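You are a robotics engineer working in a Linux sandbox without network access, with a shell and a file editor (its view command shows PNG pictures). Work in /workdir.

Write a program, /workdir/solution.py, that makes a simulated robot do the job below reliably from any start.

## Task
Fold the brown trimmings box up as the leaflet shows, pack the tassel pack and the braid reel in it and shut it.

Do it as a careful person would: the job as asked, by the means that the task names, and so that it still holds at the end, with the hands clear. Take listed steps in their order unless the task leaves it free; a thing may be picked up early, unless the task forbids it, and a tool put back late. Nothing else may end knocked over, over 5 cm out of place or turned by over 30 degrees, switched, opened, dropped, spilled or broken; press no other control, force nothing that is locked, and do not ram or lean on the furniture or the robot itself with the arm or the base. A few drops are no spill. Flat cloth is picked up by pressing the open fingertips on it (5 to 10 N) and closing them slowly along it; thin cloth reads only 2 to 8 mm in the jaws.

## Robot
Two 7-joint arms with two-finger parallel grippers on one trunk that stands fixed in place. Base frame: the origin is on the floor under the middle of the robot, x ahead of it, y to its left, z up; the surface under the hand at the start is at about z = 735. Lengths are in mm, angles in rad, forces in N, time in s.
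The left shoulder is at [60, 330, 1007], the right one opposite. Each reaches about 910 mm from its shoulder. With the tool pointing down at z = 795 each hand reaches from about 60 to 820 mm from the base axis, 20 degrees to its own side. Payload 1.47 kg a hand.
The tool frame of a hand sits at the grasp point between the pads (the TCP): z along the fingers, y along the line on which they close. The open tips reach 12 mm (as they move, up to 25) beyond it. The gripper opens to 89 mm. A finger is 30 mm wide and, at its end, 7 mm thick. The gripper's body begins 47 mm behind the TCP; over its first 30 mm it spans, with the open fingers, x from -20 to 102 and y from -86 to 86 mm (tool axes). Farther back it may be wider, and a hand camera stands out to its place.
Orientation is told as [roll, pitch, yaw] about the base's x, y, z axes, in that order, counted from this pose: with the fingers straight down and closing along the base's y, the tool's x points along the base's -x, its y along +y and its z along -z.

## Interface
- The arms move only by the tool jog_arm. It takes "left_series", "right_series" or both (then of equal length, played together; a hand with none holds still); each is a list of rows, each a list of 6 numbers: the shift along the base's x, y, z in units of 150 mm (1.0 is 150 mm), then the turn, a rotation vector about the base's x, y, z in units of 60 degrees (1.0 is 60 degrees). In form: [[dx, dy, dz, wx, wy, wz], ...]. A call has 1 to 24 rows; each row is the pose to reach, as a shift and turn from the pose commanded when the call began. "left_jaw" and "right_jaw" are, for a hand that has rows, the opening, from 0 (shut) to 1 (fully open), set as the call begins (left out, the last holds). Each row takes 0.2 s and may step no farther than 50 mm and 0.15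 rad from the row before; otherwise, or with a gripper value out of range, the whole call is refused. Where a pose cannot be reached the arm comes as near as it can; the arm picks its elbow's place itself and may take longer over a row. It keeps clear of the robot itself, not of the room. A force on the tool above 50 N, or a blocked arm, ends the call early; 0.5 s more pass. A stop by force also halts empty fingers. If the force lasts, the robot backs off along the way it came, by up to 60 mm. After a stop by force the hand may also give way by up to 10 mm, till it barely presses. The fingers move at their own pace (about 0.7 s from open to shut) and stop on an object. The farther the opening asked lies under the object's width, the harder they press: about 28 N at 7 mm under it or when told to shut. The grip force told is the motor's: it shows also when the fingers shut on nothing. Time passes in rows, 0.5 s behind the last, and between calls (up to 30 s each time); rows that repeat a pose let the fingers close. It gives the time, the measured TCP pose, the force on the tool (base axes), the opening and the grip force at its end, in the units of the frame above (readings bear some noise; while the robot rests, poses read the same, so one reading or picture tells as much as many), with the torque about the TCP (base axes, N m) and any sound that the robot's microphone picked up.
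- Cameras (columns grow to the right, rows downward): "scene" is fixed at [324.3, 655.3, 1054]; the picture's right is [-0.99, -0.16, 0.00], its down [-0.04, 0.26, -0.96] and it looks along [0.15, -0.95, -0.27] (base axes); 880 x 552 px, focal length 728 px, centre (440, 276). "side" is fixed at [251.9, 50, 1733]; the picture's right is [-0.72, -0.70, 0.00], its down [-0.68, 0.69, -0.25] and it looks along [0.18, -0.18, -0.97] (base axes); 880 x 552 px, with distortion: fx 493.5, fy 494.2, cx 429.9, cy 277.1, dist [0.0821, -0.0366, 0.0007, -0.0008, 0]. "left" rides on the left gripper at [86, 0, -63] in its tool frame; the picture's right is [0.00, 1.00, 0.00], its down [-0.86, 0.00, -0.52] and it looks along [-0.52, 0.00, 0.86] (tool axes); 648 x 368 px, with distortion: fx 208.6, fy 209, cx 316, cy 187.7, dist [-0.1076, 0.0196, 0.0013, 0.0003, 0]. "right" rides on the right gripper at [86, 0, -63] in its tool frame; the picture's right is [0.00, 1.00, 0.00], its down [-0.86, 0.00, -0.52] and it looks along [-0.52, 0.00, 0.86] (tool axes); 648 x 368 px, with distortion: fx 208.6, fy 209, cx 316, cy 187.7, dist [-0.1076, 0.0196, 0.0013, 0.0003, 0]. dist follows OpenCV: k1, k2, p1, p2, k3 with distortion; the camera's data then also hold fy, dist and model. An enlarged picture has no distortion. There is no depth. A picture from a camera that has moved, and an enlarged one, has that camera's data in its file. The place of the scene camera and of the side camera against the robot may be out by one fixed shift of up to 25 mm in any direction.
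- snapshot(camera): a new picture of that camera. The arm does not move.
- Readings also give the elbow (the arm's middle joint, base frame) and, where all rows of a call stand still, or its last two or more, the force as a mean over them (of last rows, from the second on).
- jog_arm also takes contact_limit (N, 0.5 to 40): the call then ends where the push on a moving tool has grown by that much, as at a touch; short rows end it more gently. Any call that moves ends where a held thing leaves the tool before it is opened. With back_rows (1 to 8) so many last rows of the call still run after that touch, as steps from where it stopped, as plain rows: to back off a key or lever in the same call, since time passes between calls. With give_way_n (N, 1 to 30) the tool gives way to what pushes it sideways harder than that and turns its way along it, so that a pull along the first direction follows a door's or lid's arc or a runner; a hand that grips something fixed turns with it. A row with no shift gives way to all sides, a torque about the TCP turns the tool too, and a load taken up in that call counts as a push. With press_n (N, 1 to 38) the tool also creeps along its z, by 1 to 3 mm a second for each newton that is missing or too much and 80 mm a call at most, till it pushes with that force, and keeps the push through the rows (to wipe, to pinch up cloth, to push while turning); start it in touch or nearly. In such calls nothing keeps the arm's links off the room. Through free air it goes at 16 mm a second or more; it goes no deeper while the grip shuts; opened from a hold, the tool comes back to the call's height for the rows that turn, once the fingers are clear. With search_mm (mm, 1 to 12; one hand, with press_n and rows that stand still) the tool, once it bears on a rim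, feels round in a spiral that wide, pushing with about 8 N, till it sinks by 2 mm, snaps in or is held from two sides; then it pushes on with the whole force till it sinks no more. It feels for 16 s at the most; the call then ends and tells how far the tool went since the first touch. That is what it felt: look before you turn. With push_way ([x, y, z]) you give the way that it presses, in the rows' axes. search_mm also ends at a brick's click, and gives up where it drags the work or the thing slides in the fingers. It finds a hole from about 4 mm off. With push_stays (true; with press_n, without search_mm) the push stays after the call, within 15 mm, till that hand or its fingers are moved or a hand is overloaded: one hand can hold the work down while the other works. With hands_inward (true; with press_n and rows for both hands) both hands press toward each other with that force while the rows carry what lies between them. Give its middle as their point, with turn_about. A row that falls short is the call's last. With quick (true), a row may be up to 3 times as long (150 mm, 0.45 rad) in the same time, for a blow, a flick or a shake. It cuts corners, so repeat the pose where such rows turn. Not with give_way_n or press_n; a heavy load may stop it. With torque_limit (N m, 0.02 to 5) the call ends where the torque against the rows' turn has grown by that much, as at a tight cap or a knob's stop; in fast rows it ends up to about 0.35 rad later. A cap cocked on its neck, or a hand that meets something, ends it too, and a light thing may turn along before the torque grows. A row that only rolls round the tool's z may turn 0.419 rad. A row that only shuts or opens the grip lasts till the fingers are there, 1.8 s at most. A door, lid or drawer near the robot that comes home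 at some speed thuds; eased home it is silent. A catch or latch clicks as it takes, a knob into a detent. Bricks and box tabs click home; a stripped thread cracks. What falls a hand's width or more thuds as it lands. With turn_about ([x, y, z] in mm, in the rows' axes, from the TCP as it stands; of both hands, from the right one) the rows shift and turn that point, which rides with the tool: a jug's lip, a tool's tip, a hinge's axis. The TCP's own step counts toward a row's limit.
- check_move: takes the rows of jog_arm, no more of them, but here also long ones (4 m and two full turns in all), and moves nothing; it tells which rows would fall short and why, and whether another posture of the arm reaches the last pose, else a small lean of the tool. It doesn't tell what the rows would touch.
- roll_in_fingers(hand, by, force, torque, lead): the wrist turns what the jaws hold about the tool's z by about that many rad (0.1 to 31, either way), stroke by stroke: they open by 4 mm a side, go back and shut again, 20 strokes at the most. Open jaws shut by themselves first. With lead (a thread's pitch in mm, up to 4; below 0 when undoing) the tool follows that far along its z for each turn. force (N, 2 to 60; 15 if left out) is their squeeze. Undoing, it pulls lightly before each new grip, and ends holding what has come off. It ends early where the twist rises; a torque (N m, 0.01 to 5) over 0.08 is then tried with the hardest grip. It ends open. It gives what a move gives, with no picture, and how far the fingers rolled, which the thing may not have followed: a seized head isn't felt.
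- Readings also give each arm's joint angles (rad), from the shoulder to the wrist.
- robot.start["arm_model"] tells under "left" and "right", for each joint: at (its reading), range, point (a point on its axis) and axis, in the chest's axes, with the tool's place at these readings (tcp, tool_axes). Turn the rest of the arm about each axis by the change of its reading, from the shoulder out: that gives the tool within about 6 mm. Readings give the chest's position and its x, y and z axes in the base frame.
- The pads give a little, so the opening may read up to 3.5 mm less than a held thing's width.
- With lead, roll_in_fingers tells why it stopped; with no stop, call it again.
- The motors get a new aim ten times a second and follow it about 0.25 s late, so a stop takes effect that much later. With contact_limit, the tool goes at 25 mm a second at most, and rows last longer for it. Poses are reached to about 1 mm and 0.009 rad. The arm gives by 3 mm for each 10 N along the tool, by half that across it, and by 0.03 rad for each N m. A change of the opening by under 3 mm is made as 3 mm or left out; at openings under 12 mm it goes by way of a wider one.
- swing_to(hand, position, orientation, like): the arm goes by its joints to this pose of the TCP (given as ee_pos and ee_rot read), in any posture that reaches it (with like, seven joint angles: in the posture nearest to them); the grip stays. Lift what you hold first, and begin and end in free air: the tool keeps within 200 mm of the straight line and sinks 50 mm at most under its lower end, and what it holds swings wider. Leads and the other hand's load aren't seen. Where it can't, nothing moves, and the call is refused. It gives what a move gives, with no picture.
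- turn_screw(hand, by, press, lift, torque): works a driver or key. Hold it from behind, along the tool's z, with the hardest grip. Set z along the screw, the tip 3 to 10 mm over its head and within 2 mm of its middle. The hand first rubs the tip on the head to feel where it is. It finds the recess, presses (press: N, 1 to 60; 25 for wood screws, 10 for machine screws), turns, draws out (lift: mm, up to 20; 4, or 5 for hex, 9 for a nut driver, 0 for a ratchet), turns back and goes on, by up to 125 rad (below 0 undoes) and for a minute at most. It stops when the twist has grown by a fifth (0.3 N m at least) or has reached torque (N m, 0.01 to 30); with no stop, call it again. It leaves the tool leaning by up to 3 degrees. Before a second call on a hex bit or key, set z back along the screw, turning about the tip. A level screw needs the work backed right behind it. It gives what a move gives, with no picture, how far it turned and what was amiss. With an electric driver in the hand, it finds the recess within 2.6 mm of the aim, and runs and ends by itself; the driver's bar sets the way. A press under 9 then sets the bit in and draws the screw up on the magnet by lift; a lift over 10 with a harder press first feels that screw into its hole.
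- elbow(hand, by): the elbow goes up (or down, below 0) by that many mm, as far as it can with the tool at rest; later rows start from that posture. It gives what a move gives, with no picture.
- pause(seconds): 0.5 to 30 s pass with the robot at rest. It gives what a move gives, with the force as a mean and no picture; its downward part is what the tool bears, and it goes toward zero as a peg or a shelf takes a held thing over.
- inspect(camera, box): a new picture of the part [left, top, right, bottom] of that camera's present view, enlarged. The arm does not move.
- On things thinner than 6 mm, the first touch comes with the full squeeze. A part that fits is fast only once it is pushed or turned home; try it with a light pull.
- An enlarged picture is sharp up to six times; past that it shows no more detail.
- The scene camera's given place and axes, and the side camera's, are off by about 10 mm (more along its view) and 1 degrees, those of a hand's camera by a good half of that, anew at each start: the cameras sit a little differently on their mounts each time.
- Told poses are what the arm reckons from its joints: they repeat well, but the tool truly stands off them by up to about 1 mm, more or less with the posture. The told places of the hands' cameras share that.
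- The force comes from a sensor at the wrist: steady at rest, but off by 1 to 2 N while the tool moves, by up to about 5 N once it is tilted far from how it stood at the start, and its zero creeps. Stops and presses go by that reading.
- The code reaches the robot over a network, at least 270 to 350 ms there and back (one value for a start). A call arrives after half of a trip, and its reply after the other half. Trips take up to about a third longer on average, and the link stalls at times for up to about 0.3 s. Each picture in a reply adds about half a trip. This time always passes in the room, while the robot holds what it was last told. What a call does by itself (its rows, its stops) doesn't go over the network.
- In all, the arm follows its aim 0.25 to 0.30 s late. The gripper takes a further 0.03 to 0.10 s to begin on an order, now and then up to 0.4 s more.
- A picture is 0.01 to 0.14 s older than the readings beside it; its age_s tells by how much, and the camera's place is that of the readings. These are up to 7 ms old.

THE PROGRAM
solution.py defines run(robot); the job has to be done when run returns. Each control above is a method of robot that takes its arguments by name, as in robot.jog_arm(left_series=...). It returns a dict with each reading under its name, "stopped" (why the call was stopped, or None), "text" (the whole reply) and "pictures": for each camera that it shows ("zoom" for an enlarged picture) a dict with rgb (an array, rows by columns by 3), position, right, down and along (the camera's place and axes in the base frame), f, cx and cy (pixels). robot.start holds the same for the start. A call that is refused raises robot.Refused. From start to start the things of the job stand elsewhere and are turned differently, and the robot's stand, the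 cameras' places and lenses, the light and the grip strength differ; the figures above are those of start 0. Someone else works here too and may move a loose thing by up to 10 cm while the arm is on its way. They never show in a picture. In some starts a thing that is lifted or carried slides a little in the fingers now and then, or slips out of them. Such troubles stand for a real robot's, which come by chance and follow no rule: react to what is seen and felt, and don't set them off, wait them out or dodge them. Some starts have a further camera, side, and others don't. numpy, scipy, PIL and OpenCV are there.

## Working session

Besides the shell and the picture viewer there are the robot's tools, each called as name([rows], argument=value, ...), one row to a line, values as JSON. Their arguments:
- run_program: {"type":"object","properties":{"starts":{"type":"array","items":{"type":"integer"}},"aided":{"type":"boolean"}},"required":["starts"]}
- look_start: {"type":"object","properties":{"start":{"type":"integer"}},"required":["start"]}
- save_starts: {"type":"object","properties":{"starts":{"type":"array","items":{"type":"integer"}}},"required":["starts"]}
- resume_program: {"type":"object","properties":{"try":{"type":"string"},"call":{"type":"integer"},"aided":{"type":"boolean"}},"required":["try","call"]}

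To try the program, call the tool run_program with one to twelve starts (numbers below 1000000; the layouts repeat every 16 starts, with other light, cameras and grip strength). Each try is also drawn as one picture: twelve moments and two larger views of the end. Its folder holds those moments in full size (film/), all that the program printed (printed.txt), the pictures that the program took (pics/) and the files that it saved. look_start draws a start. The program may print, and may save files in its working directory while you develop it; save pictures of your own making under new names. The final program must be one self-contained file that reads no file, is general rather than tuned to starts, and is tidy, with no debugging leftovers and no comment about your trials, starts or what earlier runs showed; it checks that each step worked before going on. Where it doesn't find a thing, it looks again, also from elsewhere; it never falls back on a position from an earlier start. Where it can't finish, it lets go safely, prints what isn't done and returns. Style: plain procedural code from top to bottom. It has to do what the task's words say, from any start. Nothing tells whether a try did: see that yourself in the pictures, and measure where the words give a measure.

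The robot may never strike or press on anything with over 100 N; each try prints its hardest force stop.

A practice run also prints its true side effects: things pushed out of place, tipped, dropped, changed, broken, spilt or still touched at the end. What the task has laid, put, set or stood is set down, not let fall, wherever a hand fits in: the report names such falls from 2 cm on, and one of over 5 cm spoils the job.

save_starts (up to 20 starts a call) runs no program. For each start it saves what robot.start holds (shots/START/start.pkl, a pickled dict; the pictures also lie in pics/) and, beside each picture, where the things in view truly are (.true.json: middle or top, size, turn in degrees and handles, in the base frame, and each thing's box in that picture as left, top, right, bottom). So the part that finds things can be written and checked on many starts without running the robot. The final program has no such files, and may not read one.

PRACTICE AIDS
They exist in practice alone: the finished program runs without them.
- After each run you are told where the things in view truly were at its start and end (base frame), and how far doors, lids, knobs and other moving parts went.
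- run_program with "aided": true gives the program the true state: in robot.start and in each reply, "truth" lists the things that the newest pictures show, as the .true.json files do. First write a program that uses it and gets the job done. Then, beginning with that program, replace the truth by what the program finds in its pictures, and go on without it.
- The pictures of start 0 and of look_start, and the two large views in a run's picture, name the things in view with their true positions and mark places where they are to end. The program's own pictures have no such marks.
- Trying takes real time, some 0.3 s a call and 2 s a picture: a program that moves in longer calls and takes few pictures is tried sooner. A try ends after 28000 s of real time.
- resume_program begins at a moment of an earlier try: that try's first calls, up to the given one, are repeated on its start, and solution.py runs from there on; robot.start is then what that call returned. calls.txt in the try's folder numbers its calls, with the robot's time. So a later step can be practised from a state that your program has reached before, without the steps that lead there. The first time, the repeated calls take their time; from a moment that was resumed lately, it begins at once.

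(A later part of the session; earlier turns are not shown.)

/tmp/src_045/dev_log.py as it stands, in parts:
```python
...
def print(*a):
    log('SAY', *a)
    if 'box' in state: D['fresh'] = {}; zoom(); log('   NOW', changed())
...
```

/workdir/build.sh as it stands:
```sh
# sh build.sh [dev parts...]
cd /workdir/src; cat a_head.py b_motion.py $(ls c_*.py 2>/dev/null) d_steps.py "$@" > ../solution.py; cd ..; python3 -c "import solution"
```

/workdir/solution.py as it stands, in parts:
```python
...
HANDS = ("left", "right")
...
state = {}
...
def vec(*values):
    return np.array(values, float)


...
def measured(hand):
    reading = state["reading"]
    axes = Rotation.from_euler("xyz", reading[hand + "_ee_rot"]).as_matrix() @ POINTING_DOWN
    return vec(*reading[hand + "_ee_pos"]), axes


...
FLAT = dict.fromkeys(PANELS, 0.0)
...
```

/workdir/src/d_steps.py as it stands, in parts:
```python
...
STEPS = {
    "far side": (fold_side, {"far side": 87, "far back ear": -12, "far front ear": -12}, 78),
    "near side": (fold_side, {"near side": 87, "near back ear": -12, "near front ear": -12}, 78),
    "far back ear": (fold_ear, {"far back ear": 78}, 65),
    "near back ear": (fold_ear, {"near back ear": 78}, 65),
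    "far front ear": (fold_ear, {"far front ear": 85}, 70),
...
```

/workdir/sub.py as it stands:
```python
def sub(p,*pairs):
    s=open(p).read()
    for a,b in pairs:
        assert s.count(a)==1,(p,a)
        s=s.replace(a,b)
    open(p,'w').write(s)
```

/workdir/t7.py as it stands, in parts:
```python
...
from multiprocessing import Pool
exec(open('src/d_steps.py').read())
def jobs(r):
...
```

```bash
cd /workdir; sed -n 520,900p solution.py
```

```text
        for layer, yaw in zip(fits, yaws):
            moved = to_base(strokes, around + (0, 0, yaw)) + shifts
            layer += agreement(view, moved, "coarse").sum(1).reshape(layer.shape)
    peaks = np.argwhere(fits == maximum_filter(fits, 5))
    return [around + (steps[x], steps[y], yaws[yaw]) for yaw, x, y in peaks[np.argsort(-fits[tuple(peaks.T)])[:5]]]


def find_blank(view, around):
    """The pose of the flat blank in the view of a camera whose mount is not known yet, and how well it fits."""
    found = []
    for guess in likely_poses([view], around, 200, 54, FLAT):
        box = settle([view], guess, FLAT, calibrate=True)[0]
        found.append((box, fit_of([view], box, FLAT)))
        state["mounts"][view["hand"]] = np.zeros(6)
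    return max(found, key=lambda entry: entry[1])


def find_box(views, shapes):
    """The pose and the angles of the box and how well they fit. It is folded as expected or has one of these shapes."""
    expected = state["angles"]
    steady = [name for name in PANELS if not hangs_on(name, shapes[0])]
    guesses = [state["box"], *likely_poses(views, state["box"], 120, 24, expected, steady)]
    box = max((settle(views, guess, expected, steady)[0] for guess in guesses),
              key=lambda box: fit_of(views, box, expected, steady))
    shapes = [{**expected, **shape} for shape in shapes]
    shapes.sort(key=lambda shape: -sum(fit_of(views, box, shape, scale=scale) for scale in ("fine", "coarse")))
    rivals = [expected]
    for shape in shapes:
        if len(rivals) < 8 and all(any(abs(shape[name] - rival[name]) > 7 for name in PANELS) for rival in rivals[1:]):
            rivals.append(shape)
    found = []
    for shape in rivals:
        pose, angles = settle(views, box, shape, play=3)
        found.append((pose, angles, fit_of(views, pose, angles) + 4 * (shape is expected)))
    return max(found, key=lambda entry: entry[2])


def from_above(view, middle, reach, height):
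    """A view redrawn as a map of a level square, a pixel to the mm, with x to the right and y downward."""
    steps = np.arange(-reach, reach + 1)
    points = np.stack(np.meshgrid(middle[0] + steps, middle[1] + steps, TABLE + height), -1)[:, :, 0]
    return blurred(sample(view["rgb"].astype(np.float32), project(view, points)), 1)


def spot_pack(chart):
    """The purple patch that comes nearest to the pack's size: its middle, its heading and whether it lies flat."""
    red, green, blue = np.moveaxis(chart + 15, -1, 0)
    purple = red * blue / green ** 2
    best, least_misfit = None, 110
    for level in (1.4, 1.25, 1.15, 1.08, 1.02):
        mask = cv2.morphologyEx(np.uint8(purple > level), cv2.MORPH_OPEN, np.ones((3, 3)))
        mask = cv2.morphologyEx(mask, cv2.MORPH_CLOSE, np.ones((7, 7)))
        for patch in cv2.findContours(mask, cv2.RETR_EXTERNAL, cv2.CHAIN_APPROX_SIMPLE)[0]:
            middle, size, angle = cv2.minAreaRect(patch)
            excess = np.sort(size) - (46, 86)
            misfit = np.maximum(excess, -2.5 * excess).sum()
            whole = 0 < patch.min() and patch.max() < len(chart) - 1
            if whole and misfit < least_misfit and cv2.fillPoly(0 * mask, [patch], 1)[purple > 1.25].sum() > 500:
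                best, least_misfit = (vec(*middle), angle + 90 * (size[1] > size[0]), misfit < 25), misfit
    return best


def spot_oval(chart):
    """The patch of the reel's size that comes nearest to an ellipse, for a reel that leans."""
    best, least_misfit = None, 0.03
    for level in range(20, 250, 10):
        for patch in cv2.findContours(np.uint8(chart[..., 2] > level), cv2.RETR_LIST, cv2.CHAIN_APPROX_NONE)[0]:
            if 90 < len(patch) < 240:
                middle, size, angle = cv2.fitEllipse(patch)
                radii = np.linalg.norm((patch[:, 0] - middle) @ turned(UP, angle)[:2, :2] / np.maximum(size, 1), axis=1)
                if 42 < max(size) < 76 and min(size) > 18 and 2 * radii.std() < least_misfit:
                    best, least_misfit = (vec(*middle), 0, False), 2 * radii.std()
    return best


def spot_reel(chart):
    """The same for the reel. Its face has a white rim and a dark hub; its back is a plain white disc."""
    x, y = np.meshgrid(np.arange(-34, 35), np.arange(-34, 35))
    radius = np.hypot(x, y) + 1e-6

    def rising_at(channel, ring):
        slopes = np.dstack(slopes_of(chart[..., channel]))
        slopes /= np.linalg.norm(slopes, axis=2, keepdims=True) + 1
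        band = np.exp(-0.5 * (radius - ring) ** 2)
        return sum(cv2.filter2D(slopes[..., axis], -1, np.float32(part / radius * band / band.sum()))
                   for axis, part in enumerate((x, y)))

    sizes = (0.96, 1, 1.04)
    backs = vec(*[-rising_at(2, 28.5 * size) for size in sizes])
    faces = backs + [0.6 * rising_at(2, 23.5 * size) for size in sizes] + 0.5 * rising_at(0, 5)
    for fits, least_fit in ((faces, 1.05), (backs, 0.85)):
        _, fit, _, middle = cv2.minMaxLoc(fits.max(0))
        if fit > least_fit:
            return vec(*middle), 0, True
    return spot_oval(chart)


def find_things(view, around, reach):
    """Note where the things lie that a view shows within reach of a point, and tell their names."""
    chart = from_above(view, around, reach, 21)
    found = {name: place for name, place in zip(THINGS, (spot_pack(chart), spot_reel(chart))) if place}
    for name, (middle, heading, flat) in found.items():
        heading = (heading + 80) % 180 - 80
        before = state["things"].get(name, (0, 0, heading))[2]
        if abs(heading - before) > 170:
            heading -= 180 * np.sign(heading - before)
        state["things"][name] = vec(*(middle - reach + around[:2]), heading)
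        state["flat"][name] = flat
    return list(found)


def look(shapes=({},)):
    """Find the box anew with both hands' cameras; if it does not show, try again from elsewhere."""
    for u, v, z in ((0, 0, 0), (20, -50, 40), (30, 50, 40)):
        travel({"left": aim((u - 85, v + 90, z + 225), wrist(180, 30, -18)),
                "right": aim((u - 10, v - 170, z + 240), wrist(180, -30))}, opening=0)
        views = [take_view(hand) for hand in HANDS]
        box, angles, fit = find_box(views, shapes)
        if fit > 70:
            state.update(box=box, angles=angles, views=views)
            return
    raise RuntimeError("the box is not to be seen")


def seek(name):
    """Look for a thing where it last lay, then from higher up: there, and all the way from the box to the board."""
    last, box, board = state["things"][name], state["box"], state["board"]
    stops = ((0, 250), (0.5, 250), (1, 250), (0.25, 200), (-0.1, 200))
    for (x, y, heading), height in [(last, 140), (last, 250), *[(box + part * (board - box), z) for part, z in stops]]:
        travel({"left": aim((0, 0, height), wrist(180), frame=(x, y, heading * (height < 200)))}, opening=89)
        if name in find_things(take_view("left"), (x, y), height + 50):
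            return
    raise RuntimeError(f"the {name} is not to be seen")


# ---------------------------------------------------------------- folding

LEFT_LEANING = wrist(180, to_v=30)
RIGHT_LEANING = wrist(180, to_v=-30)
RIGHT_FAR = wrist(0, to_v=-30)      # keeps the hand's camera away from the leaflet
LEFT_ACROSS = wrist(270, to_u=-8)
RIGHT_ACROSS = wrist(90)
NEAREST = 215                       # how close a wrist can come to its shoulder


def stand_by(left_turn, right_turn, middle=0, apart=110, height=160):
    """Hold the shut hands over a part of the box, one on either side of it."""
    travel({"left": aim((0, middle + apart, height), left_turn),
            "right": aim((0, middle - apart, height), right_turn)}, opening=0)


def hold_down(hand, spot, turn, force=25, brace=(0, 0), height=3):
    """Pin the card with one hand so that the other can push on it."""
    go(hand, aim((*spot, height + 60), turn), aim((*spot, height + 4), turn))
    bear_down(hand, force, brace)


def panel_frame(hinge, out, turn, flank):
    """A function that puts a flank of the fingers so far out from a crease and so high over the table."""
    return lambda distance, height: aim((*(vec(*hinge) + distance * vec(*out)), height), turn, flank)


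def meet_edge(hand, at, out, distance, force):
    """Slide the fingertips over the table till their flank bears on a cut edge; tell how far off it was met."""
    out = turned(UP, state["box"][2]) @ (*out, 0)
    take_bearings(hand)
    go(hand, at(distance + 5, 5))
    zero = force_on(hand)
    press(hand, max(3 + zero[2], 1), -UP)
    position, axes = state["told"][hand]
    go(hand, (position - 9 * out, axes), step=3)
    for _ in range(4):
        surplus = force_on(hand) - zero - force * out - 3 * UP
        if abs(surplus @ out) < 1.5 and abs(surplus[2]) < 3:
            break
        go(hand, (state["told"][hand][0] + give(hand, surplus), axes), step=3)
    return (measured(hand)[0] - at(distance, 0)[0]) @ out * out


def carry_edge(hand, out, length, angles):
    """Keep bearing on a panel's edge and take it round its crease through these angles."""
    out = turned(UP, state["box"][2]) @ (*out, 0)
    position, axes = state["told"][hand]
    preload = (measured(hand)[0] - position) @ out
    arc = length * np.transpose(cos_sin(angles)) - preload * np.transpose(cos_sin((angles - angles[0]) / 2))
    go(hand, *[(position + shift, axes) for shift in (arc[1:] - arc[0]) @ vec(out, UP)])


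def fold_panel(name, hand, turn, flank, hinge, out, length, bend):
    """Raise a panel and bend it so far past its place that it springs back to it."""
    at = panel_frame(hinge, out, turn, flank)
    start = max(state["angles"][name], 0)
    if start < 22:
        go(hand, at(length + 5, 40))
        miss = meet_edge(hand, at, out, length * cos_sin(start)[0], 11)
        if np.linalg.norm(miss) > 9:
            raise RuntimeError("its edge was not where it was seen")
        state["box"] = state["box"] + miss
        carry_edge(hand, out, length, start + (57 - start) * np.linspace(0, 1, 24) ** 1.3)
    go(hand, at(length + 5, 0.76 * length), at(length + 5, 0.2 * length))
    take_bearings(hand)

    def behind(angle):
        c, s = cos_sin(angle)
        if angle <= 90:
            return at(length * c + 1.4, length * s - 13)
        return at((length - 13) * c + 1.4 * s, (length - 13) * s + 1.4 * (1 - c) + 5 * abs(turn[2, 1]))

    go(hand, *[behind(angle) for angle in np.linspace(27, bend, 17)])
    insist(hand, behind(bend))
    call("pause", seconds=8)
    go(hand, *[behind(angle) for angle in np.linspace(bend, 0.45 * bend, 6)])
    rise(HANDS)


def fold_crosswise(name, sign, crease, length, middle, bend):
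    """Fold a side or a wing: the far one with the right hand, the near one with the left."""
    hand, holder = ("right", "left") if sign > 0 else ("left", "right")
    turns = {"left": LEFT_LEANING, "right": RIGHT_FAR if sign > 0 else RIGHT_LEANING}
    places = {"left": middle + 11, "right": middle - 11}
    stand_by(turns["left"], turns["right"], max(middle, -180))
    move({hand: [aim((sign * (crease + length + 20), places[hand], 100), turns[hand])],
          holder: [aim((-10 * sign, places[holder], 100), turns[holder])]})
    hold_down(holder, (-10 * sign, places[holder]), turns[holder], brace=(6 * sign, 0))
    fold_panel(name, hand, turns[hand], 15, (sign * crease, places[hand]), (sign, 0), length, bend)


def fold_side(name, more):
    fold_crosswise(name, 1 if "far" in name else -1, 91.5, 55.3, 0, 148 + more)


def fold_wing(name, more):
    fold_crosswise(name, 1 if "far" in name else -1, 87, 47.8, -216, 155 + more)


def fold_flap(name, more):
    """From above, a flap that lies flat looks much like one that is half up; at first it is taken to lie flat."""
    if more < 6:
        state["angles"][name] = 0
    stand_by(LEFT_LEANING, RIGHT_ACROSS, -180)
    move({"right": [aim((0, -343, 100), RIGHT_ACROSS)], "left": [aim((0, -175, 100), LEFT_LEANING)]})
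    hold_down("left", (0, -175), LEFT_LEANING, brace=(0, -6))
    fold_panel(name, "right", RIGHT_ACROSS, -15, (0, -274.8), (0, -1), 48.2, 95 + more)


def fold_ear(name, more):
    """Sweep an ear round its upright crease. It is pushed low down, or its corner would dig into the card below."""
    side, end = (1 if "far" in name else -1), (1 if "front" in name else -1)
    hand, holder, holding = ("left", "right", RIGHT_LEANING) if end > 0 else ("right", "left", LEFT_LEANING)

    def behind(angle, height=8):
        c, s = cos_sin(angle)
        along, normal = vec(-side * s, end * c, 0), vec(side * c, end * s, 0)
        reach = np.interp(angle, (30, 90), (50, 42))
        point = vec(side * 91.5, end * 73.2, height) + reach * along + (1.4 + 15 * abs(c) + 5 * abs(s)) * normal
        if end > 0:
            return aim(point, wrist(180, to_v=20))
        cramped = max(NEAREST - np.linalg.norm((to_base(point) - state["arms"][hand]["point"][0])[:2]), 0)
        return aim(point, wrist(180, to_v=np.interp(angle, (30, 80), (0, -15)), to_u=0.21 * cramped))

    start, bend = min(state["angles"][name], 65) - 24, 140 + 5 * end
    stand_by(LEFT_LEANING, RIGHT_LEANING)
    move({hand: [behind(start, 100)], holder: [aim((0, -45 * end, 100), holding)]})
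    hold_down(holder, (0, -45 * end), holding, force=20)
    go(hand, behind(start), step=25)
    go(hand, *[behind(angle) for angle in np.linspace(start, 60, 12)])
    go(hand, *[behind(angle) for angle in np.linspace(60, bend, 9)])
    call("pause", seconds=5)
    go(hand, *[behind(angle) for angle in np.linspace(bend, 55, 6)])
    if end > 0:
        # The ears have bent the side outward; it has to stand upright for the front wall to pass over them.
        go(hand, *[aim((side * u, v, z), wrist(180, to_v=35)) for u, v, z in ((120, 110, 30), (120, 55, 35))])
        go(hand, *[aim((side * u, 55, 35), wrist(180, to_v=35)) for u in (105, 105, 105, 118)], step=8)
    rise(HANDS)


def at_front(v, z, lean=-8):
    """The left hand's pose for work on the front wall; the fingertips span 30 mm across the wall."""
    return aim((0, v, z), wrist(270, to_u=lean))


def raise_front():
    """Lift the lying front wall and ease it back, so that it stays up far enough for the fingers to get behind it.

    A first small lift leaves its edge just above the table, where the fingers get a surer hold on it.
    """
    at = panel_frame((0, 76.7), (0, 1), LEFT_ACROSS, -15)
    go("left", at(122, 120), at(122, 40))
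    for top, rest in ((22, 3), (58, 18)):
        if np.linalg.norm(meet_edge("left", at, (0, 1), 115.1, 8)) < 9:
            carry_edge("left", (0, 1), 115.1, np.r_[np.linspace(0, top, 16), np.linspace(top, rest, 9)])
        go("left", at(122, max(to_box(fingertip("left"))[2], 5)), step=5)


def roll_over():
    """Stand the front wall up and bend its inner half down into the box.

    The fingers shift inward only while they ride on the very end of the card. Dragged under more load,
    the wall would wedge itself between the sides.
    """
    go("left", at_front(214, 75), at_front(214, 10))
    take_bearings("left")
    zero = force_on("left")
    if state["angles"]["wall top"] + state["angles"]["inner wall"] < 65:
        go("left", *[at_front(93 + 115 * c, 115 * s - 16) for c, s in zip(*cos_sin(np.linspace(13, 90, 12)))])
        go("left", at_front(69, 101), at_front(48, 88), at_front(36, 78), at_front(16, 74), step=10)
        go("left", at_front(17, 58), at_front(21, 40), at_front(32, 25), step=5)
    else:
        # Creases that have been bent before are too limp to lead the wall: it is carried up by its ridge.
        def on_ridge(angle, radius):
            c, s = cos_sin(angle + 3)
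            return aim((0, 76.7 + radius * c, 1.4 + radius * s), wrist(270, 0.85 * (90 - angle), -8))

        go("left", at_front(150, 10), at_front(95, 35), at_front(145, 40), at_front(145, 70), on_ridge(51, 75), step=20)
        go("left", *[on_ridge(angle, 58.5) for angle in np.linspace(51, 90, 10)], step=5)
        go("left", at_front(56, 60), at_front(48, 53), at_front(35, 41), at_front(32, 25), step=4)
    if np.linalg.norm(force_on("left") - zero) < 1.5:
        raise RuntimeError("it slipped off the fingers")


def press_top():
    """Lean the hand along the wall: its body then presses on the top while the fingers keep the inner half in."""
    lean = -27 if posture("left", at_front(30, 17, 32)) is None else 27
    bear_down("left", 0, brace=(0, 10))
    strain = (state["told"]["left"][0] - at_front(53, 17)[0]) * (1, 1, 0)
    leaning = [at_front(53, 17, part) for part in np.linspace(-8, lean, 8)]
    go("left", *[(position + strain, axes) for position, axes in leaning])
    for force in (30, 34, 37):
        try:
            bear_down("left", force, brace=(0, 4), wait=8)
        except RuntimeError:
            go("left", at_front(55, 15, lean))
        if state["clicks"] >= 2:
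            break
    rise(["left"], 25)
    go("left", at_front(45, 30, lean), at_front(45, 30))


def push_tabs_home():
    """Push on the foot of the inner half till its tabs have slid over the floor and click into their slots."""
    box, pinned = state["box"], measured("right")[0]
    go("left", at_front(33, 8), at_front(48, 7), step=4)
    for force in (21, 24, 27, 27):
        press("left", force, vec(0, 1, 0.15), wait=8)
        state["box"] = box + (measured("right")[0] - pinned) * (1, 1, 0)
        if state["clicks"] < 2 and to_box(fingertip("left"))[1] > 51:
            press_top()
            go("left", at_front(48, 8), step=8)
        if state["clicks"] >= 2:
            go("left", at_front(42, 12), at_front(42, 75), step=15)
            return
    raise RuntimeError("its tabs do not click home")


def fold_front(name, more):
    """Raise the front wall, roll its inner half over the ears and press its tabs into the slots."""
    stand_by(LEFT_ACROSS, RIGHT_LEANING)
    go("right", aim((0, -42, 100), RIGHT_LEANING))
    if state["angles"]["front wall"] < 27:
        hold_down("right", (0, -42), RIGHT_LEANING, brace=(0, 3))
        raise_front()
        rise(["right"], 20)
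    hold_down("right", (0, -42), RIGHT_LEANING, force=28, brace=(0, -5))
    if state["angles"]["front wall"] > 80:
        go("left", at_front(33, 80))
    else:
        state["clicks"] = 0
        roll_over()
    push_tabs_home()
    rise(HANDS)


def fold_back(name, more):
    """Take the lid by its flap and raise the back wall with it until it meets the ears."""

    def grip(angles, distance=26):
        directions = np.cumsum(angles)
        out, up = vec(55, 143.2, distance) @ np.transpose(cos_sin(directions))
        return aim((0, -76.6 - out, 1.4 + up), wrist(180, to_v=max(directions[2] - 90, -35)))

    start = [state["angles"][panel] for panel in ("back wall", "lid", "flap")]
```

```bash
cd /workdir; sed -n 900,1257p solution.py
```

```text
    start = [state["angles"][panel] for panel in ("back wall", "lid", "flap")]
    upright, at_rest = (89, 2, 24), (38, 4, 52)
    move({"left": [aim((0, -25, 110), LEFT_LEANING)], "right": [grip(start, 140)]})
    hold_down("left", (0, -25), LEFT_LEANING, force=15)
    go("right", grip(start, 70), opening=32, wait=2)
    go("right", grip(start), step=15)
    go("right", opening=0)
    try:
        go("right", *[grip(angles, 26 - angles[0] / 35) for angles in np.linspace(start, upright, 20)], wait=4)
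        call("pause", seconds=4)
        go("right", *[grip(angles, 26 - angles[0] / 35) for angles in np.linspace(upright, at_rest, 12)])
    finally:
        go("right", opening=32)
    go("right", grip(at_rest, 75), step=20)
    rise(["left"], 150)


def best_place():
    """Where the box should lie: square to the robot, in reach of both hands and clear of the board."""
    room = 100 if state["angles"]["front wall"] > 80 else 242
    reach = 395 - np.sqrt(660 ** 2 - (state["work_x"] - 70) ** 2)
    y = min(max(state["box"][1], reach), state["board_edge"] - room)
    # A box that the board keeps far from the left arm can come closer to the table's edge once its near side is up.
    closer = np.clip(reach - y - 90, 0, 35) if state["angles"]["near side"] > 70 else 0
    return vec(state["work_x"] - closer, y, 0)


def shift_box(name, more):
    """Take the box by its upright far side and slide it to its best place."""
    start, goal = state["box"], best_place()
    grip = (91.5, 0, 22)
    stand_by(LEFT_LEANING, RIGHT_ACROSS, 20, 120, 200)
    travel({"left": aim((-40, 170, 160), LEFT_LEANING, frame=(goal[0], max(goal[1], start[1]), 0)),
            "right": aim((91.5, -40, 130), RIGHT_ACROSS)})
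    go("right", aim((91.5, 0, 80), RIGHT_ACROSS), opening=50, wait=2)
    go("right", aim(grip, RIGHT_ACROSS), step=20)
    go("right", opening=0)
    try:
        if opening_of("right") > 8:
            raise RuntimeError("the fingers did not close on the side of the box")
        go("right", *[aim(grip, RIGHT_ACROSS, frame=frame) for frame in np.linspace(start, goal, 6)], step=15)
        state["box"] = goal
    finally:
        go("right", opening=40)
    rise(["right"], 130)


# ---------------------------------------------------------------- packing and shutting

OUTLINES = {
    "tassel pack": dashes([*both_halves((42.5, -22.5), (42.5, 22.5)), (42.5, -22.5)], 0)[:, 0],
    "braid reel": vec(*[(28 * c, 28 * s, 0) for c, s in zip(*cos_sin(np.arange(0, 360, 8)))]),
    "box": dashes([*both_halves((90, -73), (90, 72)), (90, -73)], 0)[:, 0],
}


def over_thing(name, height):
    """The left hand's pose in which its fingertips, once shut on a thing, are so high over the table."""
    return aim((0, 0, height), wrist(180), opening=THINGS[name][0], frame=state["things"][name])


def place_in_box(name):
    return to_box((*state["things"][name][:2], TABLE))[:2]


def is_inside(name):
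    return all(abs(place_in_box(name)) < (75, 60))


def neighbours(name):
    """Points along the box's walls and round the other thing."""
    frames = {**state["things"], "box": state["box"]}
    return {other: to_base(OUTLINES[other], frame) for other, frame in frames.items() if other != name}


def finger_room(name, turn=0):
    """The play that a thing's neighbours leave a finger beside it, with the hand turned so."""
    room = 28
    for other, points in neighbours(name).items():
        across, along, _ = abs(to_box(points, state["things"][name] + (0, 0, turn))).T
        room = min(room, along[across < 19].min(initial=200) - THINGS[name][0] / 2 - (22 if other == "box" else 11))
    return room


def close_in(name):
    """Bring the left hand down over a thing till a look from close by shows it where it was expected.

    The reel can be gripped any way round, so the hand then turns to where its fingers have most room.
    """
    go("right", aim((0, -290, 240), RIGHT_LEANING))
    for _ in range(4):
        seek(name)
        travel({"left": over_thing(name, 140)})
        go("left", over_thing(name, 55))
        aimed_at = state["things"][name]
        seen = name in find_things(take_view("left"), aimed_at, 125)
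        if seen and all(abs(state["things"][name] - aimed_at) < (15 if state["flat"][name] else 30)):
            break
        rise(["left"])
    else:
        raise RuntimeError("it does not lie still")
    turn = max((0, 30, 60, 90, 120, -30), key=lambda turn: finger_room(name, turn))
    if name == "braid reel" and turn:
        rise(["left"])
        state["things"][name][2] = turn
        travel({"left": over_thing(name, 100)})


def draw_clear(name):
    """Draw a thing that leans or is hemmed in away from its neighbours, with the fingertips on its top."""
    middle, points = state["things"][name], np.concatenate(list(neighbours(name).values()))
    ways = [vec(*cos_sin(angle), 0) for angle in range(0, 360, 15)]
    way = max(ways, key=lambda way: sum(np.hypot(*(points - middle - far * way).T[:2]).min() for far in (5, 15, 30)))
    above, below = (aim((0, 0, height), wrist(180), frame=middle + 10 * way) for height in (75, 12))
    go("left", above)
    go("left", opening=0)
    go("left", below, step=3, contact_limit=4)
    press("left", 4, -UP)
    position, axes = state["told"]["left"]
    go("left", (position + 25 * way, axes), step=1.5, press_n=4)
    rise(["left"], 130)


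def take_hold(name):
    """Feel the way down on either side of a thing and grip it low, with the fingertips just clear of the ground."""
    width = THINGS[name][0]
    opening = width + max(finger_room(name), 10)
    go("left", over_thing(name, 56), opening=opening, wait=2)
    if not go("left", over_thing(name, 21), contact_limit=5)["stopped"]:
        go("left", over_thing(name, tip_length(opening) - tip_length(width)), contact_limit=4, step=1.5)
    ground = fingertip("left")[2] - TABLE
    if ground > 15:
        raise RuntimeError("the fingers came down on something")
    go("left", over_thing(name, min(ground + 2, 11)))
    go("left", opening=width - 8)
    if abs(opening_of("left") - width) > 4.5:
        go("left", opening=opening)
        raise RuntimeError("the fingers did not get hold of it")


def pack(name, more):
    """Pick a thing up with the left hand, carry it low, and set it down on the floor of the box."""
    width, place, yaw = THINGS[name]

    def over_place(height):
        return aim((*place, height), wrist(yaw), opening=width)

    close_in(name)
    if name == "tassel pack" and "braid reel" in state["to_do"] and finger_room(name) < 10 and not is_inside(name):
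        # The reel lies too close for a finger to pass between the two, so it goes in first.
        rise(["left"], 130)
        carry_out("braid reel")
        close_in(name)
    if finger_room(name) < 4 + more or not state["flat"][name]:
        draw_clear(name)
        look(shapes_after(name))
        close_in(name)
    take_hold(name)
    try:
        start, axes = over_thing(name, 36)
        end = over_place(78)[0]
        near = start + max(1 - 170 / np.linalg.norm(end - start), 0) * (end - start) * (1, 1, 0)
        go("left", (start, axes), (near, axes), (vec(*near[:2], end[2]), axes), over_place(78), over_place(30), step=22)
        go("left", over_place(2), step=3, contact_limit=4)
    except RuntimeError:
        if abs(opening_of("left") - width) < 4.5:
            position, axes = state["told"]["left"]
            go("left", (vec(*position[:2], over_place(2)[0][2]), axes), contact_limit=4)
        raise
    finally:
        go("left", opening=width + 10)
    rise(["left"], 130)
    state["things"][name] = vec(*over_place(0)[0][:2], state["box"][2])


def behind_lid(angle):
    """The right hand's flank behind the end of the lid, which stands at an angle about the back crease."""
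    c, s = cos_sin(angle)
    lap = np.interp(angle, (60, 90), (30, 42))
    return aim((-20, -78 - 199 * c, 199 * s - lap), RIGHT_ACROSS, -15)


def on_lid(slope):
    """The right hand's flank on the lid, which rises at a slope from the top of the upright back wall."""
    c, s = cos_sin(slope)
    distance, lean = np.interp(slope, (33, 90), (104, 100)), np.interp(slope, (60, 90), (-20, 0))
    return aim((-20, -76.6 + distance * c - 1.4 * s, 56.4 + distance * s + 1.4 * c), wrist(90, to_v=lean), -15)


def shut_lid(name, more):
    """Swing the lid over, wings inside, then curl its flap in behind the front wall and press the lid down."""
    holding, tucking, backing = wrist(270, to_u=-40), wrist(270, to_v=10), wrist(90, to_v=-7)

    def on_flap(slope, curl, sag):
        (c, s), (a, b) = cos_sin(slope), cos_sin(slope - curl)
        return aim((0, -76.6 - sag + 143.2 * c + 21 * a - 1.4 * b, 56.4 + 143.2 * s + 21 * b + 1.4 * a), tucking, -15)

    stand_by(wrist(270), RIGHT_ACROSS, -110, 190, 225)
    move({"left": [aim((-80, 80, 125), holding)], "right": [aim((-20, -300, 160), RIGHT_ACROSS)]})
    hold_down("left", (-80, 80), holding, force=20, height=62)
    go("right", aim((-20, -300, 55), RIGHT_ACROSS),
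       *[behind_lid(angle) for angle in np.linspace(25, 90, 9)],
       *[on_lid(slope) for slope in np.linspace(80, 33, 8)])
    rise(["left"], 70)
    go("left", aim((-90, 150, 90), holding), aim((0, 150, 150), tucking), on_flap(35, 45, 0))
    go("left", on_flap(31, 66, 0), step=5)
    go("right", on_lid(45),
       *[aim(point, backing, -15) for point in ((0, -100, 120), (0, -92, 11), (0, -77.5, 11))])
    go("left", *[on_flap(*stage) for stage in ((28, 84, 6), (25, 96, 7), (22, 101, 7), (19, 101, 7))], step=5)
    go("left", on_flap(10.5, 96, 7), step=5)
    call("pause", seconds=5)
    go("left", *[aim(point, tucking) for point in ((0, 92, 60), (0, 95, 115), (0, 40, 115))], step=20)
    go("left", aim((0, 40, 57), tucking), step=10)
    call("pause", seconds=8)
    go("right", aim((0, -112, 10), RIGHT_ACROSS))
    rise(HANDS, 150)


# ---------------------------------------------------------------- the job

# The steps in the leaflet's order: what does each, the angles that it leaves, and the least that its own may be.
STEPS = {
    "far side": (fold_side, {"far side": 87, "far back ear": -12, "far front ear": -12}, 78),
    "near side": (fold_side, {"near side": 87, "near back ear": -12, "near front ear": -12}, 78),
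    "far back ear": (fold_ear, {"far back ear": 78}, 65),
    "near back ear": (fold_ear, {"near back ear": 78}, 65),
    "far front ear": (fold_ear, {"far front ear": 85}, 70),
    "near front ear": (fold_ear, {"near front ear": 85}, 70),
    "front wall": (fold_front, {"front wall": 89.5, "wall top": 85, "inner wall": 94, "far front ear": 90,
                                "near front ear": 90, "far side": 89, "near side": 89}, 80),
    "near wing": (fold_wing, {"near wing": 92}, 82),
    "far wing": (fold_wing, {"far wing": 92}, 82),
    "flap": (fold_flap, {"flap": 55}, 45),
    "back wall": (fold_back, {"back wall": 38, "lid": 6, "flap": 48}, 22),
    "tassel pack": (pack, {}, None),
    "braid reel": (pack, {}, None),
    "lid": (shut_lid, {"back wall": 88, "lid": 93.5, "flap": 86, "far back ear": 89, "near back ear": 89}, 85),
}


def shapes_after(name):
    """The shapes in which a step may have left the box, whether it worked or not."""
    if name == "front wall":
        shapes = [{"front wall": wall, "wall top": 0.6 * curl, "inner wall": 0.4 * curl}
                  for wall in range(0, 76, 3) for curl in range(0, 121, 10) if curl <= 3 * wall]
        return [STEPS[name][1]] + shapes * (state["clicks"] < 2)
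    if name in ("back wall", "lid"):
        return [{"back wall": wall, "lid": lid, "flap": 55} for wall in range(0, 90, 4) for lid in range(0, 85, 6)]
    if name.endswith("side"):
        ears = [name.replace("side", end + " ear") for end in ("front", "back")]
        return [{name: side, **dict.fromkeys(ears, ear)}
                for side in range(0, 110, 3) for ear in range(-42, 1, 6) if side > 60 or ear == 0]
    if name.endswith("ear"):
        return [{name: ear, PANELS[name][0]: side} for ear in range(-60, 110, 4) for side in range(74, 100, 5)]
    if name in PANELS:
        return [{name: angle} for angle in range(0, 103, 3)]
    return [{"back wall": state["angles"]["back wall"]}] if state["angles"]["back wall"] > 5 else [{}]


def has_worked(name, smooth, tries):
    """Whether a step has worked. Its first tries have to leave no doubt, later ones only a result that will do."""
    angles, fussy = state["angles"], tries < 3
    if name in THINGS:
        seek(name)
        return smooth and np.linalg.norm(place_in_box(name) - THINGS[name][1]) < 14 if fussy else is_inside(name)
    if name == "front wall" and (fussy or state["clicks"] >= 2):
        return state["clicks"] >= 2
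    if name == "back wall":
        return angles[name] + 0.5 * angles["lid"] > STEPS[name][2]
    if name == "lid" and angles["back wall"] + angles["lid"] < 177:
        return False
    if name.endswith("ear"):
        faint = fit_of(state["views"], state["box"], angles, [name]) < 11
        if (faint and tries == 0) or (fussy and not smooth):
            return False
    return angles[name] > STEPS[name][2]


def let_go():
    """Lift the hands clear, the one that pins the box last. One that is hemmed in follows the other."""
    first, second = sorted(HANDS, key=lambda hand: force_on(hand)[2])
    for hand in (first, second, first):
        try:
            rise([hand], 130)
        except (RuntimeError, state["robot"].Refused) as trouble:
            print(f"lifting the {hand} hand: {trouble}")


def attempt(action, name, more=0):
    """Try a step once and look at what came of it. Tell whether it went without trouble."""
    smooth = True
    try:
        action(name, more)
        state["angles"].update(STEPS[name][1] if name in STEPS else {})
    except (RuntimeError, state["robot"].Refused) as trouble:
        print(f"{name}: {trouble}")
        smooth = False
        let_go()
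    look(shapes_after(name))
    return smooth


def carry_out(name):
    """Do a step until it has worked. After any trouble an ear is swept again and a thing is set down again."""
    for tries in range(5):
        for _ in range(2):
            movable = state["angles"]["far side"] > 70 and state["angles"]["lid"] < 25
            if movable and any(abs(state["box"] - best_place()) > (15, 20, 4)):
                attempt(shift_box, "placing the box")
        smooth = attempt(STEPS[name][0], name, min(3 * tries, 6))
        if has_worked(name, smooth, tries):
            state["to_do"].remove(name)
            return
    raise RuntimeError(f"the {name} will not go to its place")


def survey():
    """Find the blank and the things. Seeing the blank from several sides tells how the cameras sit on the hands."""
    for x, y in ((450, 0), (390, -50), (510, 50)):
        state["mounts"] = {hand: np.zeros(6) for hand in HANDS}
        spots = {"left": (x, y + 150, 270), "right": (x, y - 260, 270)}
        travel({hand: aim(spots[hand], wrist(180), frame=(0, 0, 0)) for hand in HANDS}, opening=0)
        views = [take_view(hand) for hand in HANDS]
        state["box"], fit = find_blank(views[1], vec(x - 10, y - 190, 0))
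        if fit < 50:
            continue
        for stance in ((LEFT_ACROSS, RIGHT_ACROSS, -40, 130, 200), (LEFT_LEANING, RIGHT_FAR)):
            stand_by(*stance)
            views += [take_view(hand) for hand in HANDS]
        state["box"] = settle(views, state["box"], FLAT, calibrate=True)[0]
        things = find_things(views[0], spots["left"], 300)
        if things == list(THINGS) and all(fit_of([view], state["box"], FLAT) > 45 for view in views):
            return
    raise RuntimeError("the flat box and the two things are not all to be seen")


def plan_room():
    """The two things lie in a line along their board, which gives its edge. The leaflet stands behind the box."""
    (ax, ay, _), (bx, by, _) = state["things"].values()
    along = vec(ax - bx, ay - by) / np.hypot(ax - bx, ay - by)
    state["board"] = vec(ax + bx, ay + by, 0) / 2
    state["board_edge"] = state["board"][1] - 100 * abs(along[1]) - 70 * abs(along[0])
    state["work_x"] = state["box"][0] + np.interp(state["box"][0], (340, 530), (55, -15))


def run(robot):
    state.update(robot=robot, reading=robot.start, arms=robot.start["arm_model"], chest=vec(*robot.start["chest position"]))
    state.update(told={hand: measured(hand) for hand in HANDS}, to_do=list(STEPS))
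    state.update(angles=dict(FLAT), clicks=0, things={}, flat={})
    try:
        survey()
        plan_room()
        while state["to_do"]:
            carry_out(state["to_do"][0])
        print("The box is folded, packed and shut.")
    except (RuntimeError, robot.Refused) as trouble:
        let_go()
        print(f"Stopped, as {trouble}. Not done: {', '.join(state['to_do'])}.")
```

```bash
cd /workdir; python3 - <<'E'
from sub import sub
sub('src/d_steps.py',
('''    state.update(robot=robot, reading=robot.start, arms=robot.start["arm_model"], chest=vec(*robot.start["chest position"]))
    state.update(told={hand: measured(hand) for hand in HANDS}, to_do=list(STEPS))
    state.update(angles=dict(FLAT), clicks=0, things={}, flat={})
''','''    state.update(robot=robot, reading=robot.start, arms=robot.start["arm_model"])
    state.update(chest=vec(*robot.start["chest position"]), told={hand: measured(hand) for hand in HANDS})
    state.update(angles=dict(FLAT), clicks=0, things={}, flat={}, to_do=list(STEPS))
'''))
E
sh build.sh; diff solution.py /tmp/solution_047.py; awk 'length>120' solution.py; python3 -c "import solution" && cp solution.py /tmp/solution_048.py; python3 -c "print([s%16 for s in (228,229,233,234,236,5140,17781,40329,88810,123468,500007,771133)])"
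```

```text
1246,1248c1246,1248
<     state.update(robot=robot, reading=robot.start, arms=robot.start["arm_model"])
<     state.update(chest=vec(*robot.start["chest position"]), told={hand: measured(hand) for hand in HANDS})
<     state.update(angles=dict(FLAT), clicks=0, things={}, flat={}, to_do=list(STEPS))
---
>     state.update(robot=robot, reading=robot.start, arms=robot.start["arm_model"], chest=vec(*robot.start["chest position"]))
>     state.update(told={hand: measured(hand) for hand in HANDS}, to_do=list(STEPS))
>     state.update(angles=dict(FLAT), clicks=0, things={}, flat={})
[4, 5, 9, 10, 12, 4, 5, 9, 10, 12, 7, 13]
```

run_program(starts=[228,229,233,234,236,5140,17781,40329,88810,123468,500007,771133])

```text
start 228: the program ran to its end; ended at 848 s after 351 calls; force stops 0; side effects: none; picture: runs/048_start228/film.png
truly, at the start (base frame, mm): brown trimmings box middle [386.0, -117.0, 736.0], turned -167.0 degrees; tassel pack middle [429.0, 203.0, 752.0], turned -153.0 degrees; brown trimmings box inside top [386.0, -119.0, 738.0], turned -167.0 degrees; braid reel middle [394.0, 291.0, 752.0], turned -169.0 degrees; brown trimmings box back wall middle [410.0, -218.0, 736.0], turned to -0.0 degrees (shut 90.0, open 0.0); brown trimmings box left side middle [502.0, -90.0, 736.0], turned to -0.0 degrees (shut 90.0, open 0.0); brown trimmings box left back ear middle [525.0, -190.0, 736.0], turned to 0.0 degrees (shut 90.0, open 0.0); brown trimmings box lid middle [432.0, -315.0, 736.0], turned to 0.0 degrees (shut 90.0, open 0.0); brown trimmings box front wall middle [362.0, -15.0, 736.0], turned to -0.0 degrees (shut 90.0, open 0.0); brown trimmings box right side middle [270.0, -144.0, 736.0], turned to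 -0.0 degrees (shut 90.0, open 0.0); brown trimmings box right back ear middle [294.0, -244.0, 736.0], turned to 0.0 degrees (shut 90.0, open 0.0); trimmings board middle [412.0, 245.0, 739.0], turned -159.0 degrees; brown trimmings box left lid wing middle [538.0, -293.0, 736.0], turned to 0.0 degrees (shut 90.0, open 0.0); brown trimmings box left front ear middle [478.0, 10.0, 736.0], turned to -0.0 degrees (shut 90.0, open 0.0); brown trimmings box wall top middle [355.0, 15.0, 736.0], turned to -0.0 degrees (shut 90.0, open 0.0); brown trimmings box right lid wing middle [328.0, -343.0, 736.0], turned to 0.0 degrees (shut 90.0, open 0.0)
truly, at the end (base frame, mm): brown trimmings box middle [419.0, -106.0, 736.0], turned -179.0 degrees; tassel pack middle [396.0, -143.0, 746.0], turned -179.0 degrees; brown trimmings box inside top [419.0, -108.0, 738.0], turned -179.0 degrees; braid reel middle [447.0, -83.0, 746.0], turned -78.0 degrees; brown trimmings box wall top middle [418.0, -32.0, 792.0], turned to 87.6 degrees (shut 90.0, open 0.0); brown trimmings box right front ear middle [356.0, -34.0, 764.0], turned to 89.6 degrees (shut 90.0, open 0.0); brown trimmings box right lid wing middle [332.0, -112.0, 769.0], turned to 89.2 degrees (shut 90.0, open 0.0); brown trimmings box front wall middle [418.0, -29.0, 764.0], turned to 89.5 degrees (shut 90.0, open 0.0); brown trimmings box lid middle [419.0, -113.0, 790.0], turned to 93.7 degrees (shut 90.0, open 0.0); brown trimmings box inner wall middle [418.0, -36.0, 765.0], turned to 91.6 degrees (shut 90.0, open 0.0); brown trimmings box lid flap middle [418.0, -41.0, 765.0], turned to 86.1 degrees (shut 90.0, open 0.0); brown trimmings box right side middle [328.0, -107.0, 764.0], turned to 89.5 degrees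 (shut 90.0, open 0.0); brown trimmings box back wall middle [421.0, -184.0, 764.0], turned to 87.8 degrees (shut 90.0, open 0.0); brown trimmings box right back ear middle [358.0, -180.0, 764.0], turned to 89.5 degrees (shut 90.0, open 0.0); brown trimmings box left back ear middle [483.0, -178.0, 764.0], turned to 89.5 degrees (shut 90.0, open 0.0); brown trimmings box left front ear middle [480.0, -31.0, 764.0], turned to 89.6 degrees (shut 90.0, open 0.0)
truly, parts that move: brown trimmings box back wall turns from 90 (shut) to 0 (open) degrees: -0 at the start, -0.1 to 90.4 on the way, 87.8 at the end; brown trimmings box left side turns from 90 (shut) to 0 (open) degrees: -0 at the start, -0 to 152.5 on the way, 89.1 at the end; brown trimmings box left back ear turns from 90 (shut) to 0 (open) degrees: 0 at the start, -50.4 to 141 on the way, 89.5 at the end; brown trimmings box lid turns from 90 (shut) to 0 (open) degrees: 0 at the start, -0.4 to 93.7 on the way, 93.7 at the end; brown trimmings box front wall turns from 90 (shut) to 0 (open) degrees: -0 at the start, -0 to 90.5 on the way, 89.5 at the end; brown trimmings box right side turns from 90 (shut) to 0 (open) degrees: -0 at the start, -0 to 147.3 on the way, 89.5 at the end; brown trimmings box right back ear turns from 90 (shut) to 0 (open) degrees: 0 at the start, -29.2 to 139 on the way, 89.5 at the end; brown trimmings box left lid wing turns from 90 (shut) to 0 (open) degrees: 0 at the start, 0 to 157.7 on the way, 92 at the end
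The box is folded, packed and shut.

start 229: the program ran to its end; ended at 815 s after 337 calls; force stops 0; side effects: none; picture: runs/048_start229/film.png
truly, at the start (base frame, mm): brown trimmings box middle [334.0, -139.0, 736.0], turned -165.0 degrees; tassel pack middle [401.0, 252.0, 752.0], turned -19.0 degrees; brown trimmings box inside top [334.0, -140.0, 738.0], turned -165.0 degrees; braid reel middle [360.0, 166.0, 752.0], turned -35.0 degrees; brown trimmings box left lid wing middle [492.0, -310.0, 736.0], turned to 0.0 degrees (shut 90.0, open 0.0); box folding leaflet middle [725.0, -187.0, 868.0], turned -85.0 degrees; brown trimmings box left back ear middle [475.0, -207.0, 736.0], turned to 0.0 degrees (shut 90.0, open 0.0); trimmings board middle [382.0, 212.0, 739.0], turned -25.0 degrees; brown trimmings box lid middle [387.0, -335.0, 736.0], turned to 0.0 degrees (shut 90.0, open 0.0); brown trimmings box lid flap middle [411.0, -426.0, 736.0], turned to 0.0 degrees (shut 90.0, open 0.0); brown trimmings box back wall middle [361.0, -239.0, 736.0], turned to -0.0 degrees (shut 90.0, open 0.0); brown trimmings box left side middle [449.0, -108.0, 736.0], turned to -0.0 degrees (shut 90.0, open 0.0); brown trimmings box left front ear middle [422.0, -9.0, 736.0], turned to -0.0 degrees (shut 90.0, open 0.0); brown trimmings box inner wall middle [291.0, 21.0, 736.0], turned to -0.0 degrees (shut 90.0, open 0.0); brown trimmings box right lid wing middle [283.0, -366.0, 736.0], turned to 0.0 degrees (shut 90.0, open 0.0); brown trimmings box wall top middle [299.0, -8.0, 736.0], turned to -0.0 degrees (shut 90.0, open 0.0)
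truly, at the end (base frame, mm): brown trimmings box middle [381.0, -152.0, 736.0], turned -179.0 degrees; tassel pack middle [359.0, -193.0, 746.0], turned 1.0 degrees; brown trimmings box inside top [381.0, -154.0, 738.0], turned -179.0 degrees; braid reel middle [408.0, -131.0, 746.0], turned 56.0 degrees; brown trimmings box wall top middle [380.0, -79.0, 792.0], turned to 85.9 degrees (shut 90.0, open 0.0); brown trimmings box right front ear middle [318.0, -80.0, 764.0], turned to 89.6 degrees (shut 90.0, open 0.0); brown trimmings box right lid wing middle [294.0, -158.0, 768.0], turned to 89.0 degrees (shut 90.0, open 0.0); brown trimmings box front wall middle [380.0, -75.0, 764.0], turned to 89.5 degrees (shut 90.0, open 0.0); brown trimmings box inner wall middle [380.0, -82.0, 765.0], turned to 93.4 degrees (shut 90.0, open 0.0); brown trimmings box lid middle [382.0, -159.0, 790.0], turned to 93.8 degrees (shut 90.0, open 0.0); brown trimmings box lid flap middle [380.0, -87.0, 765.0], turned to 86.1 degrees (shut 90.0, open 0.0); brown trimmings box right side middle [290.0, -154.0, 764.0], turned to 89.6 degrees (shut 90.0, open 0.0); brown trimmings box back wall middle [383.0, -230.0, 764.0], turned to 87.8 degrees (shut 90.0, open 0.0); brown trimmings box right back ear middle [321.0, -227.0, 764.0], turned to 89.5 degrees (shut 90.0, open 0.0); brown trimmings box left back ear middle [445.0, -224.0, 764.0], turned to 89.5 degrees (shut 90.0, open 0.0); brown trimmings box left front ear middle [442.0, -77.0, 764.0], turned to 89.6 degrees (shut 90.0, open 0.0)
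truly, parts that move: brown trimmings box left lid wing turns from 90 (shut) to 0 (open) degrees: 0 at the start, 0 to 157.5 on the way, 91.8 at the end; brown trimmings box left back ear turns from 90 (shut) to 0 (open) degrees: 0 at the start, -38.3 to 137.5 on the way, 89.5 at the end; brown trimmings box lid turns from 90 (shut) to 0 (open) degrees: 0 at the start, -0.4 to 93.8 on the way, 93.8 at the end; brown trimmings box lid flap turns from 90 (shut) to 0 (open) degrees: 0 at the start, 0 to 100.3 on the way, 86.1 at the end; brown trimmings box back wall turns from 90 (shut) to 0 (open) degrees: -0 at the start, -0.1 to 90.4 on the way, 87.8 at the end; brown trimmings box left side turns from 90 (shut) to 0 (open) degrees: -0 at the start, -0 to 149.4 on the way, 89 at the end; brown trimmings box left front ear turns from 90 (shut) to 0 (open) degrees: -0 at the start, -38.4 to 146.4 on the way, 89.6 at the end; brown trimmings box inner wall turns from 90 (shut) to 0 (open) degrees: -0 at the start, -0 to 109.5 on the way, 93.4 at the end
The box is folded, packed and shut.

start 233: the program ran to its end; ended at 837 s after 345 calls; force stops 0; side effects: none; picture: runs/048_start233/film.png
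truly, at the start (base frame, mm): brown trimmings box middle [430.0, -73.0, 736.0], turned 166.0 degrees; tassel pack middle [522.0, 256.0, 752.0], turned -104.0 degrees; brown trimmings box inside top [429.0, -75.0, 738.0], turned 166.0 degrees; braid reel middle [432.0, 288.0, 752.0], turned -120.0 degrees; trimmings board middle [479.0, 271.0, 739.0], turned -110.0 degrees; brown trimmings box back wall middle [404.0, -174.0, 736.0], turned to -0.0 degrees (shut 90.0, open 0.0); brown trimmings box right side middle [314.0, -44.0, 736.0], turned to -0.0 degrees (shut 90.0, open 0.0); brown trimmings box right back ear middle [289.0, -144.0, 736.0], turned to 0.0 degrees (shut 90.0, open 0.0); brown trimmings box inner wall middle [469.0, 88.0, 736.0], turned to -0.0 degrees (shut 90.0, open 0.0); brown trimmings box front wall middle [455.0, 28.0, 736.0], turned to -0.0 degrees (shut 90.0, open 0.0); brown trimmings box right front ear middle [339.0, 55.0, 736.0], turned to -0.0 degrees (shut 90.0, open 0.0); brown trimmings box left side middle [545.0, -102.0, 736.0], turned to -0.0 degrees (shut 90.0, open 0.0); brown trimmings box wall top middle [462.0, 58.0, 736.0], turned to -0.0 degrees (shut 90.0, open 0.0); brown trimmings box lid middle [381.0, -270.0, 736.0], turned to -0.0 degrees (shut 90.0, open 0.0); brown trimmings box left back ear middle [520.0, -201.0, 736.0], turned to 0.0 degrees (shut 90.0, open 0.0); brown trimmings box right lid wing middle [275.0, -248.0, 736.0], turned to 0.0 degrees (shut 90.0, open 0.0)
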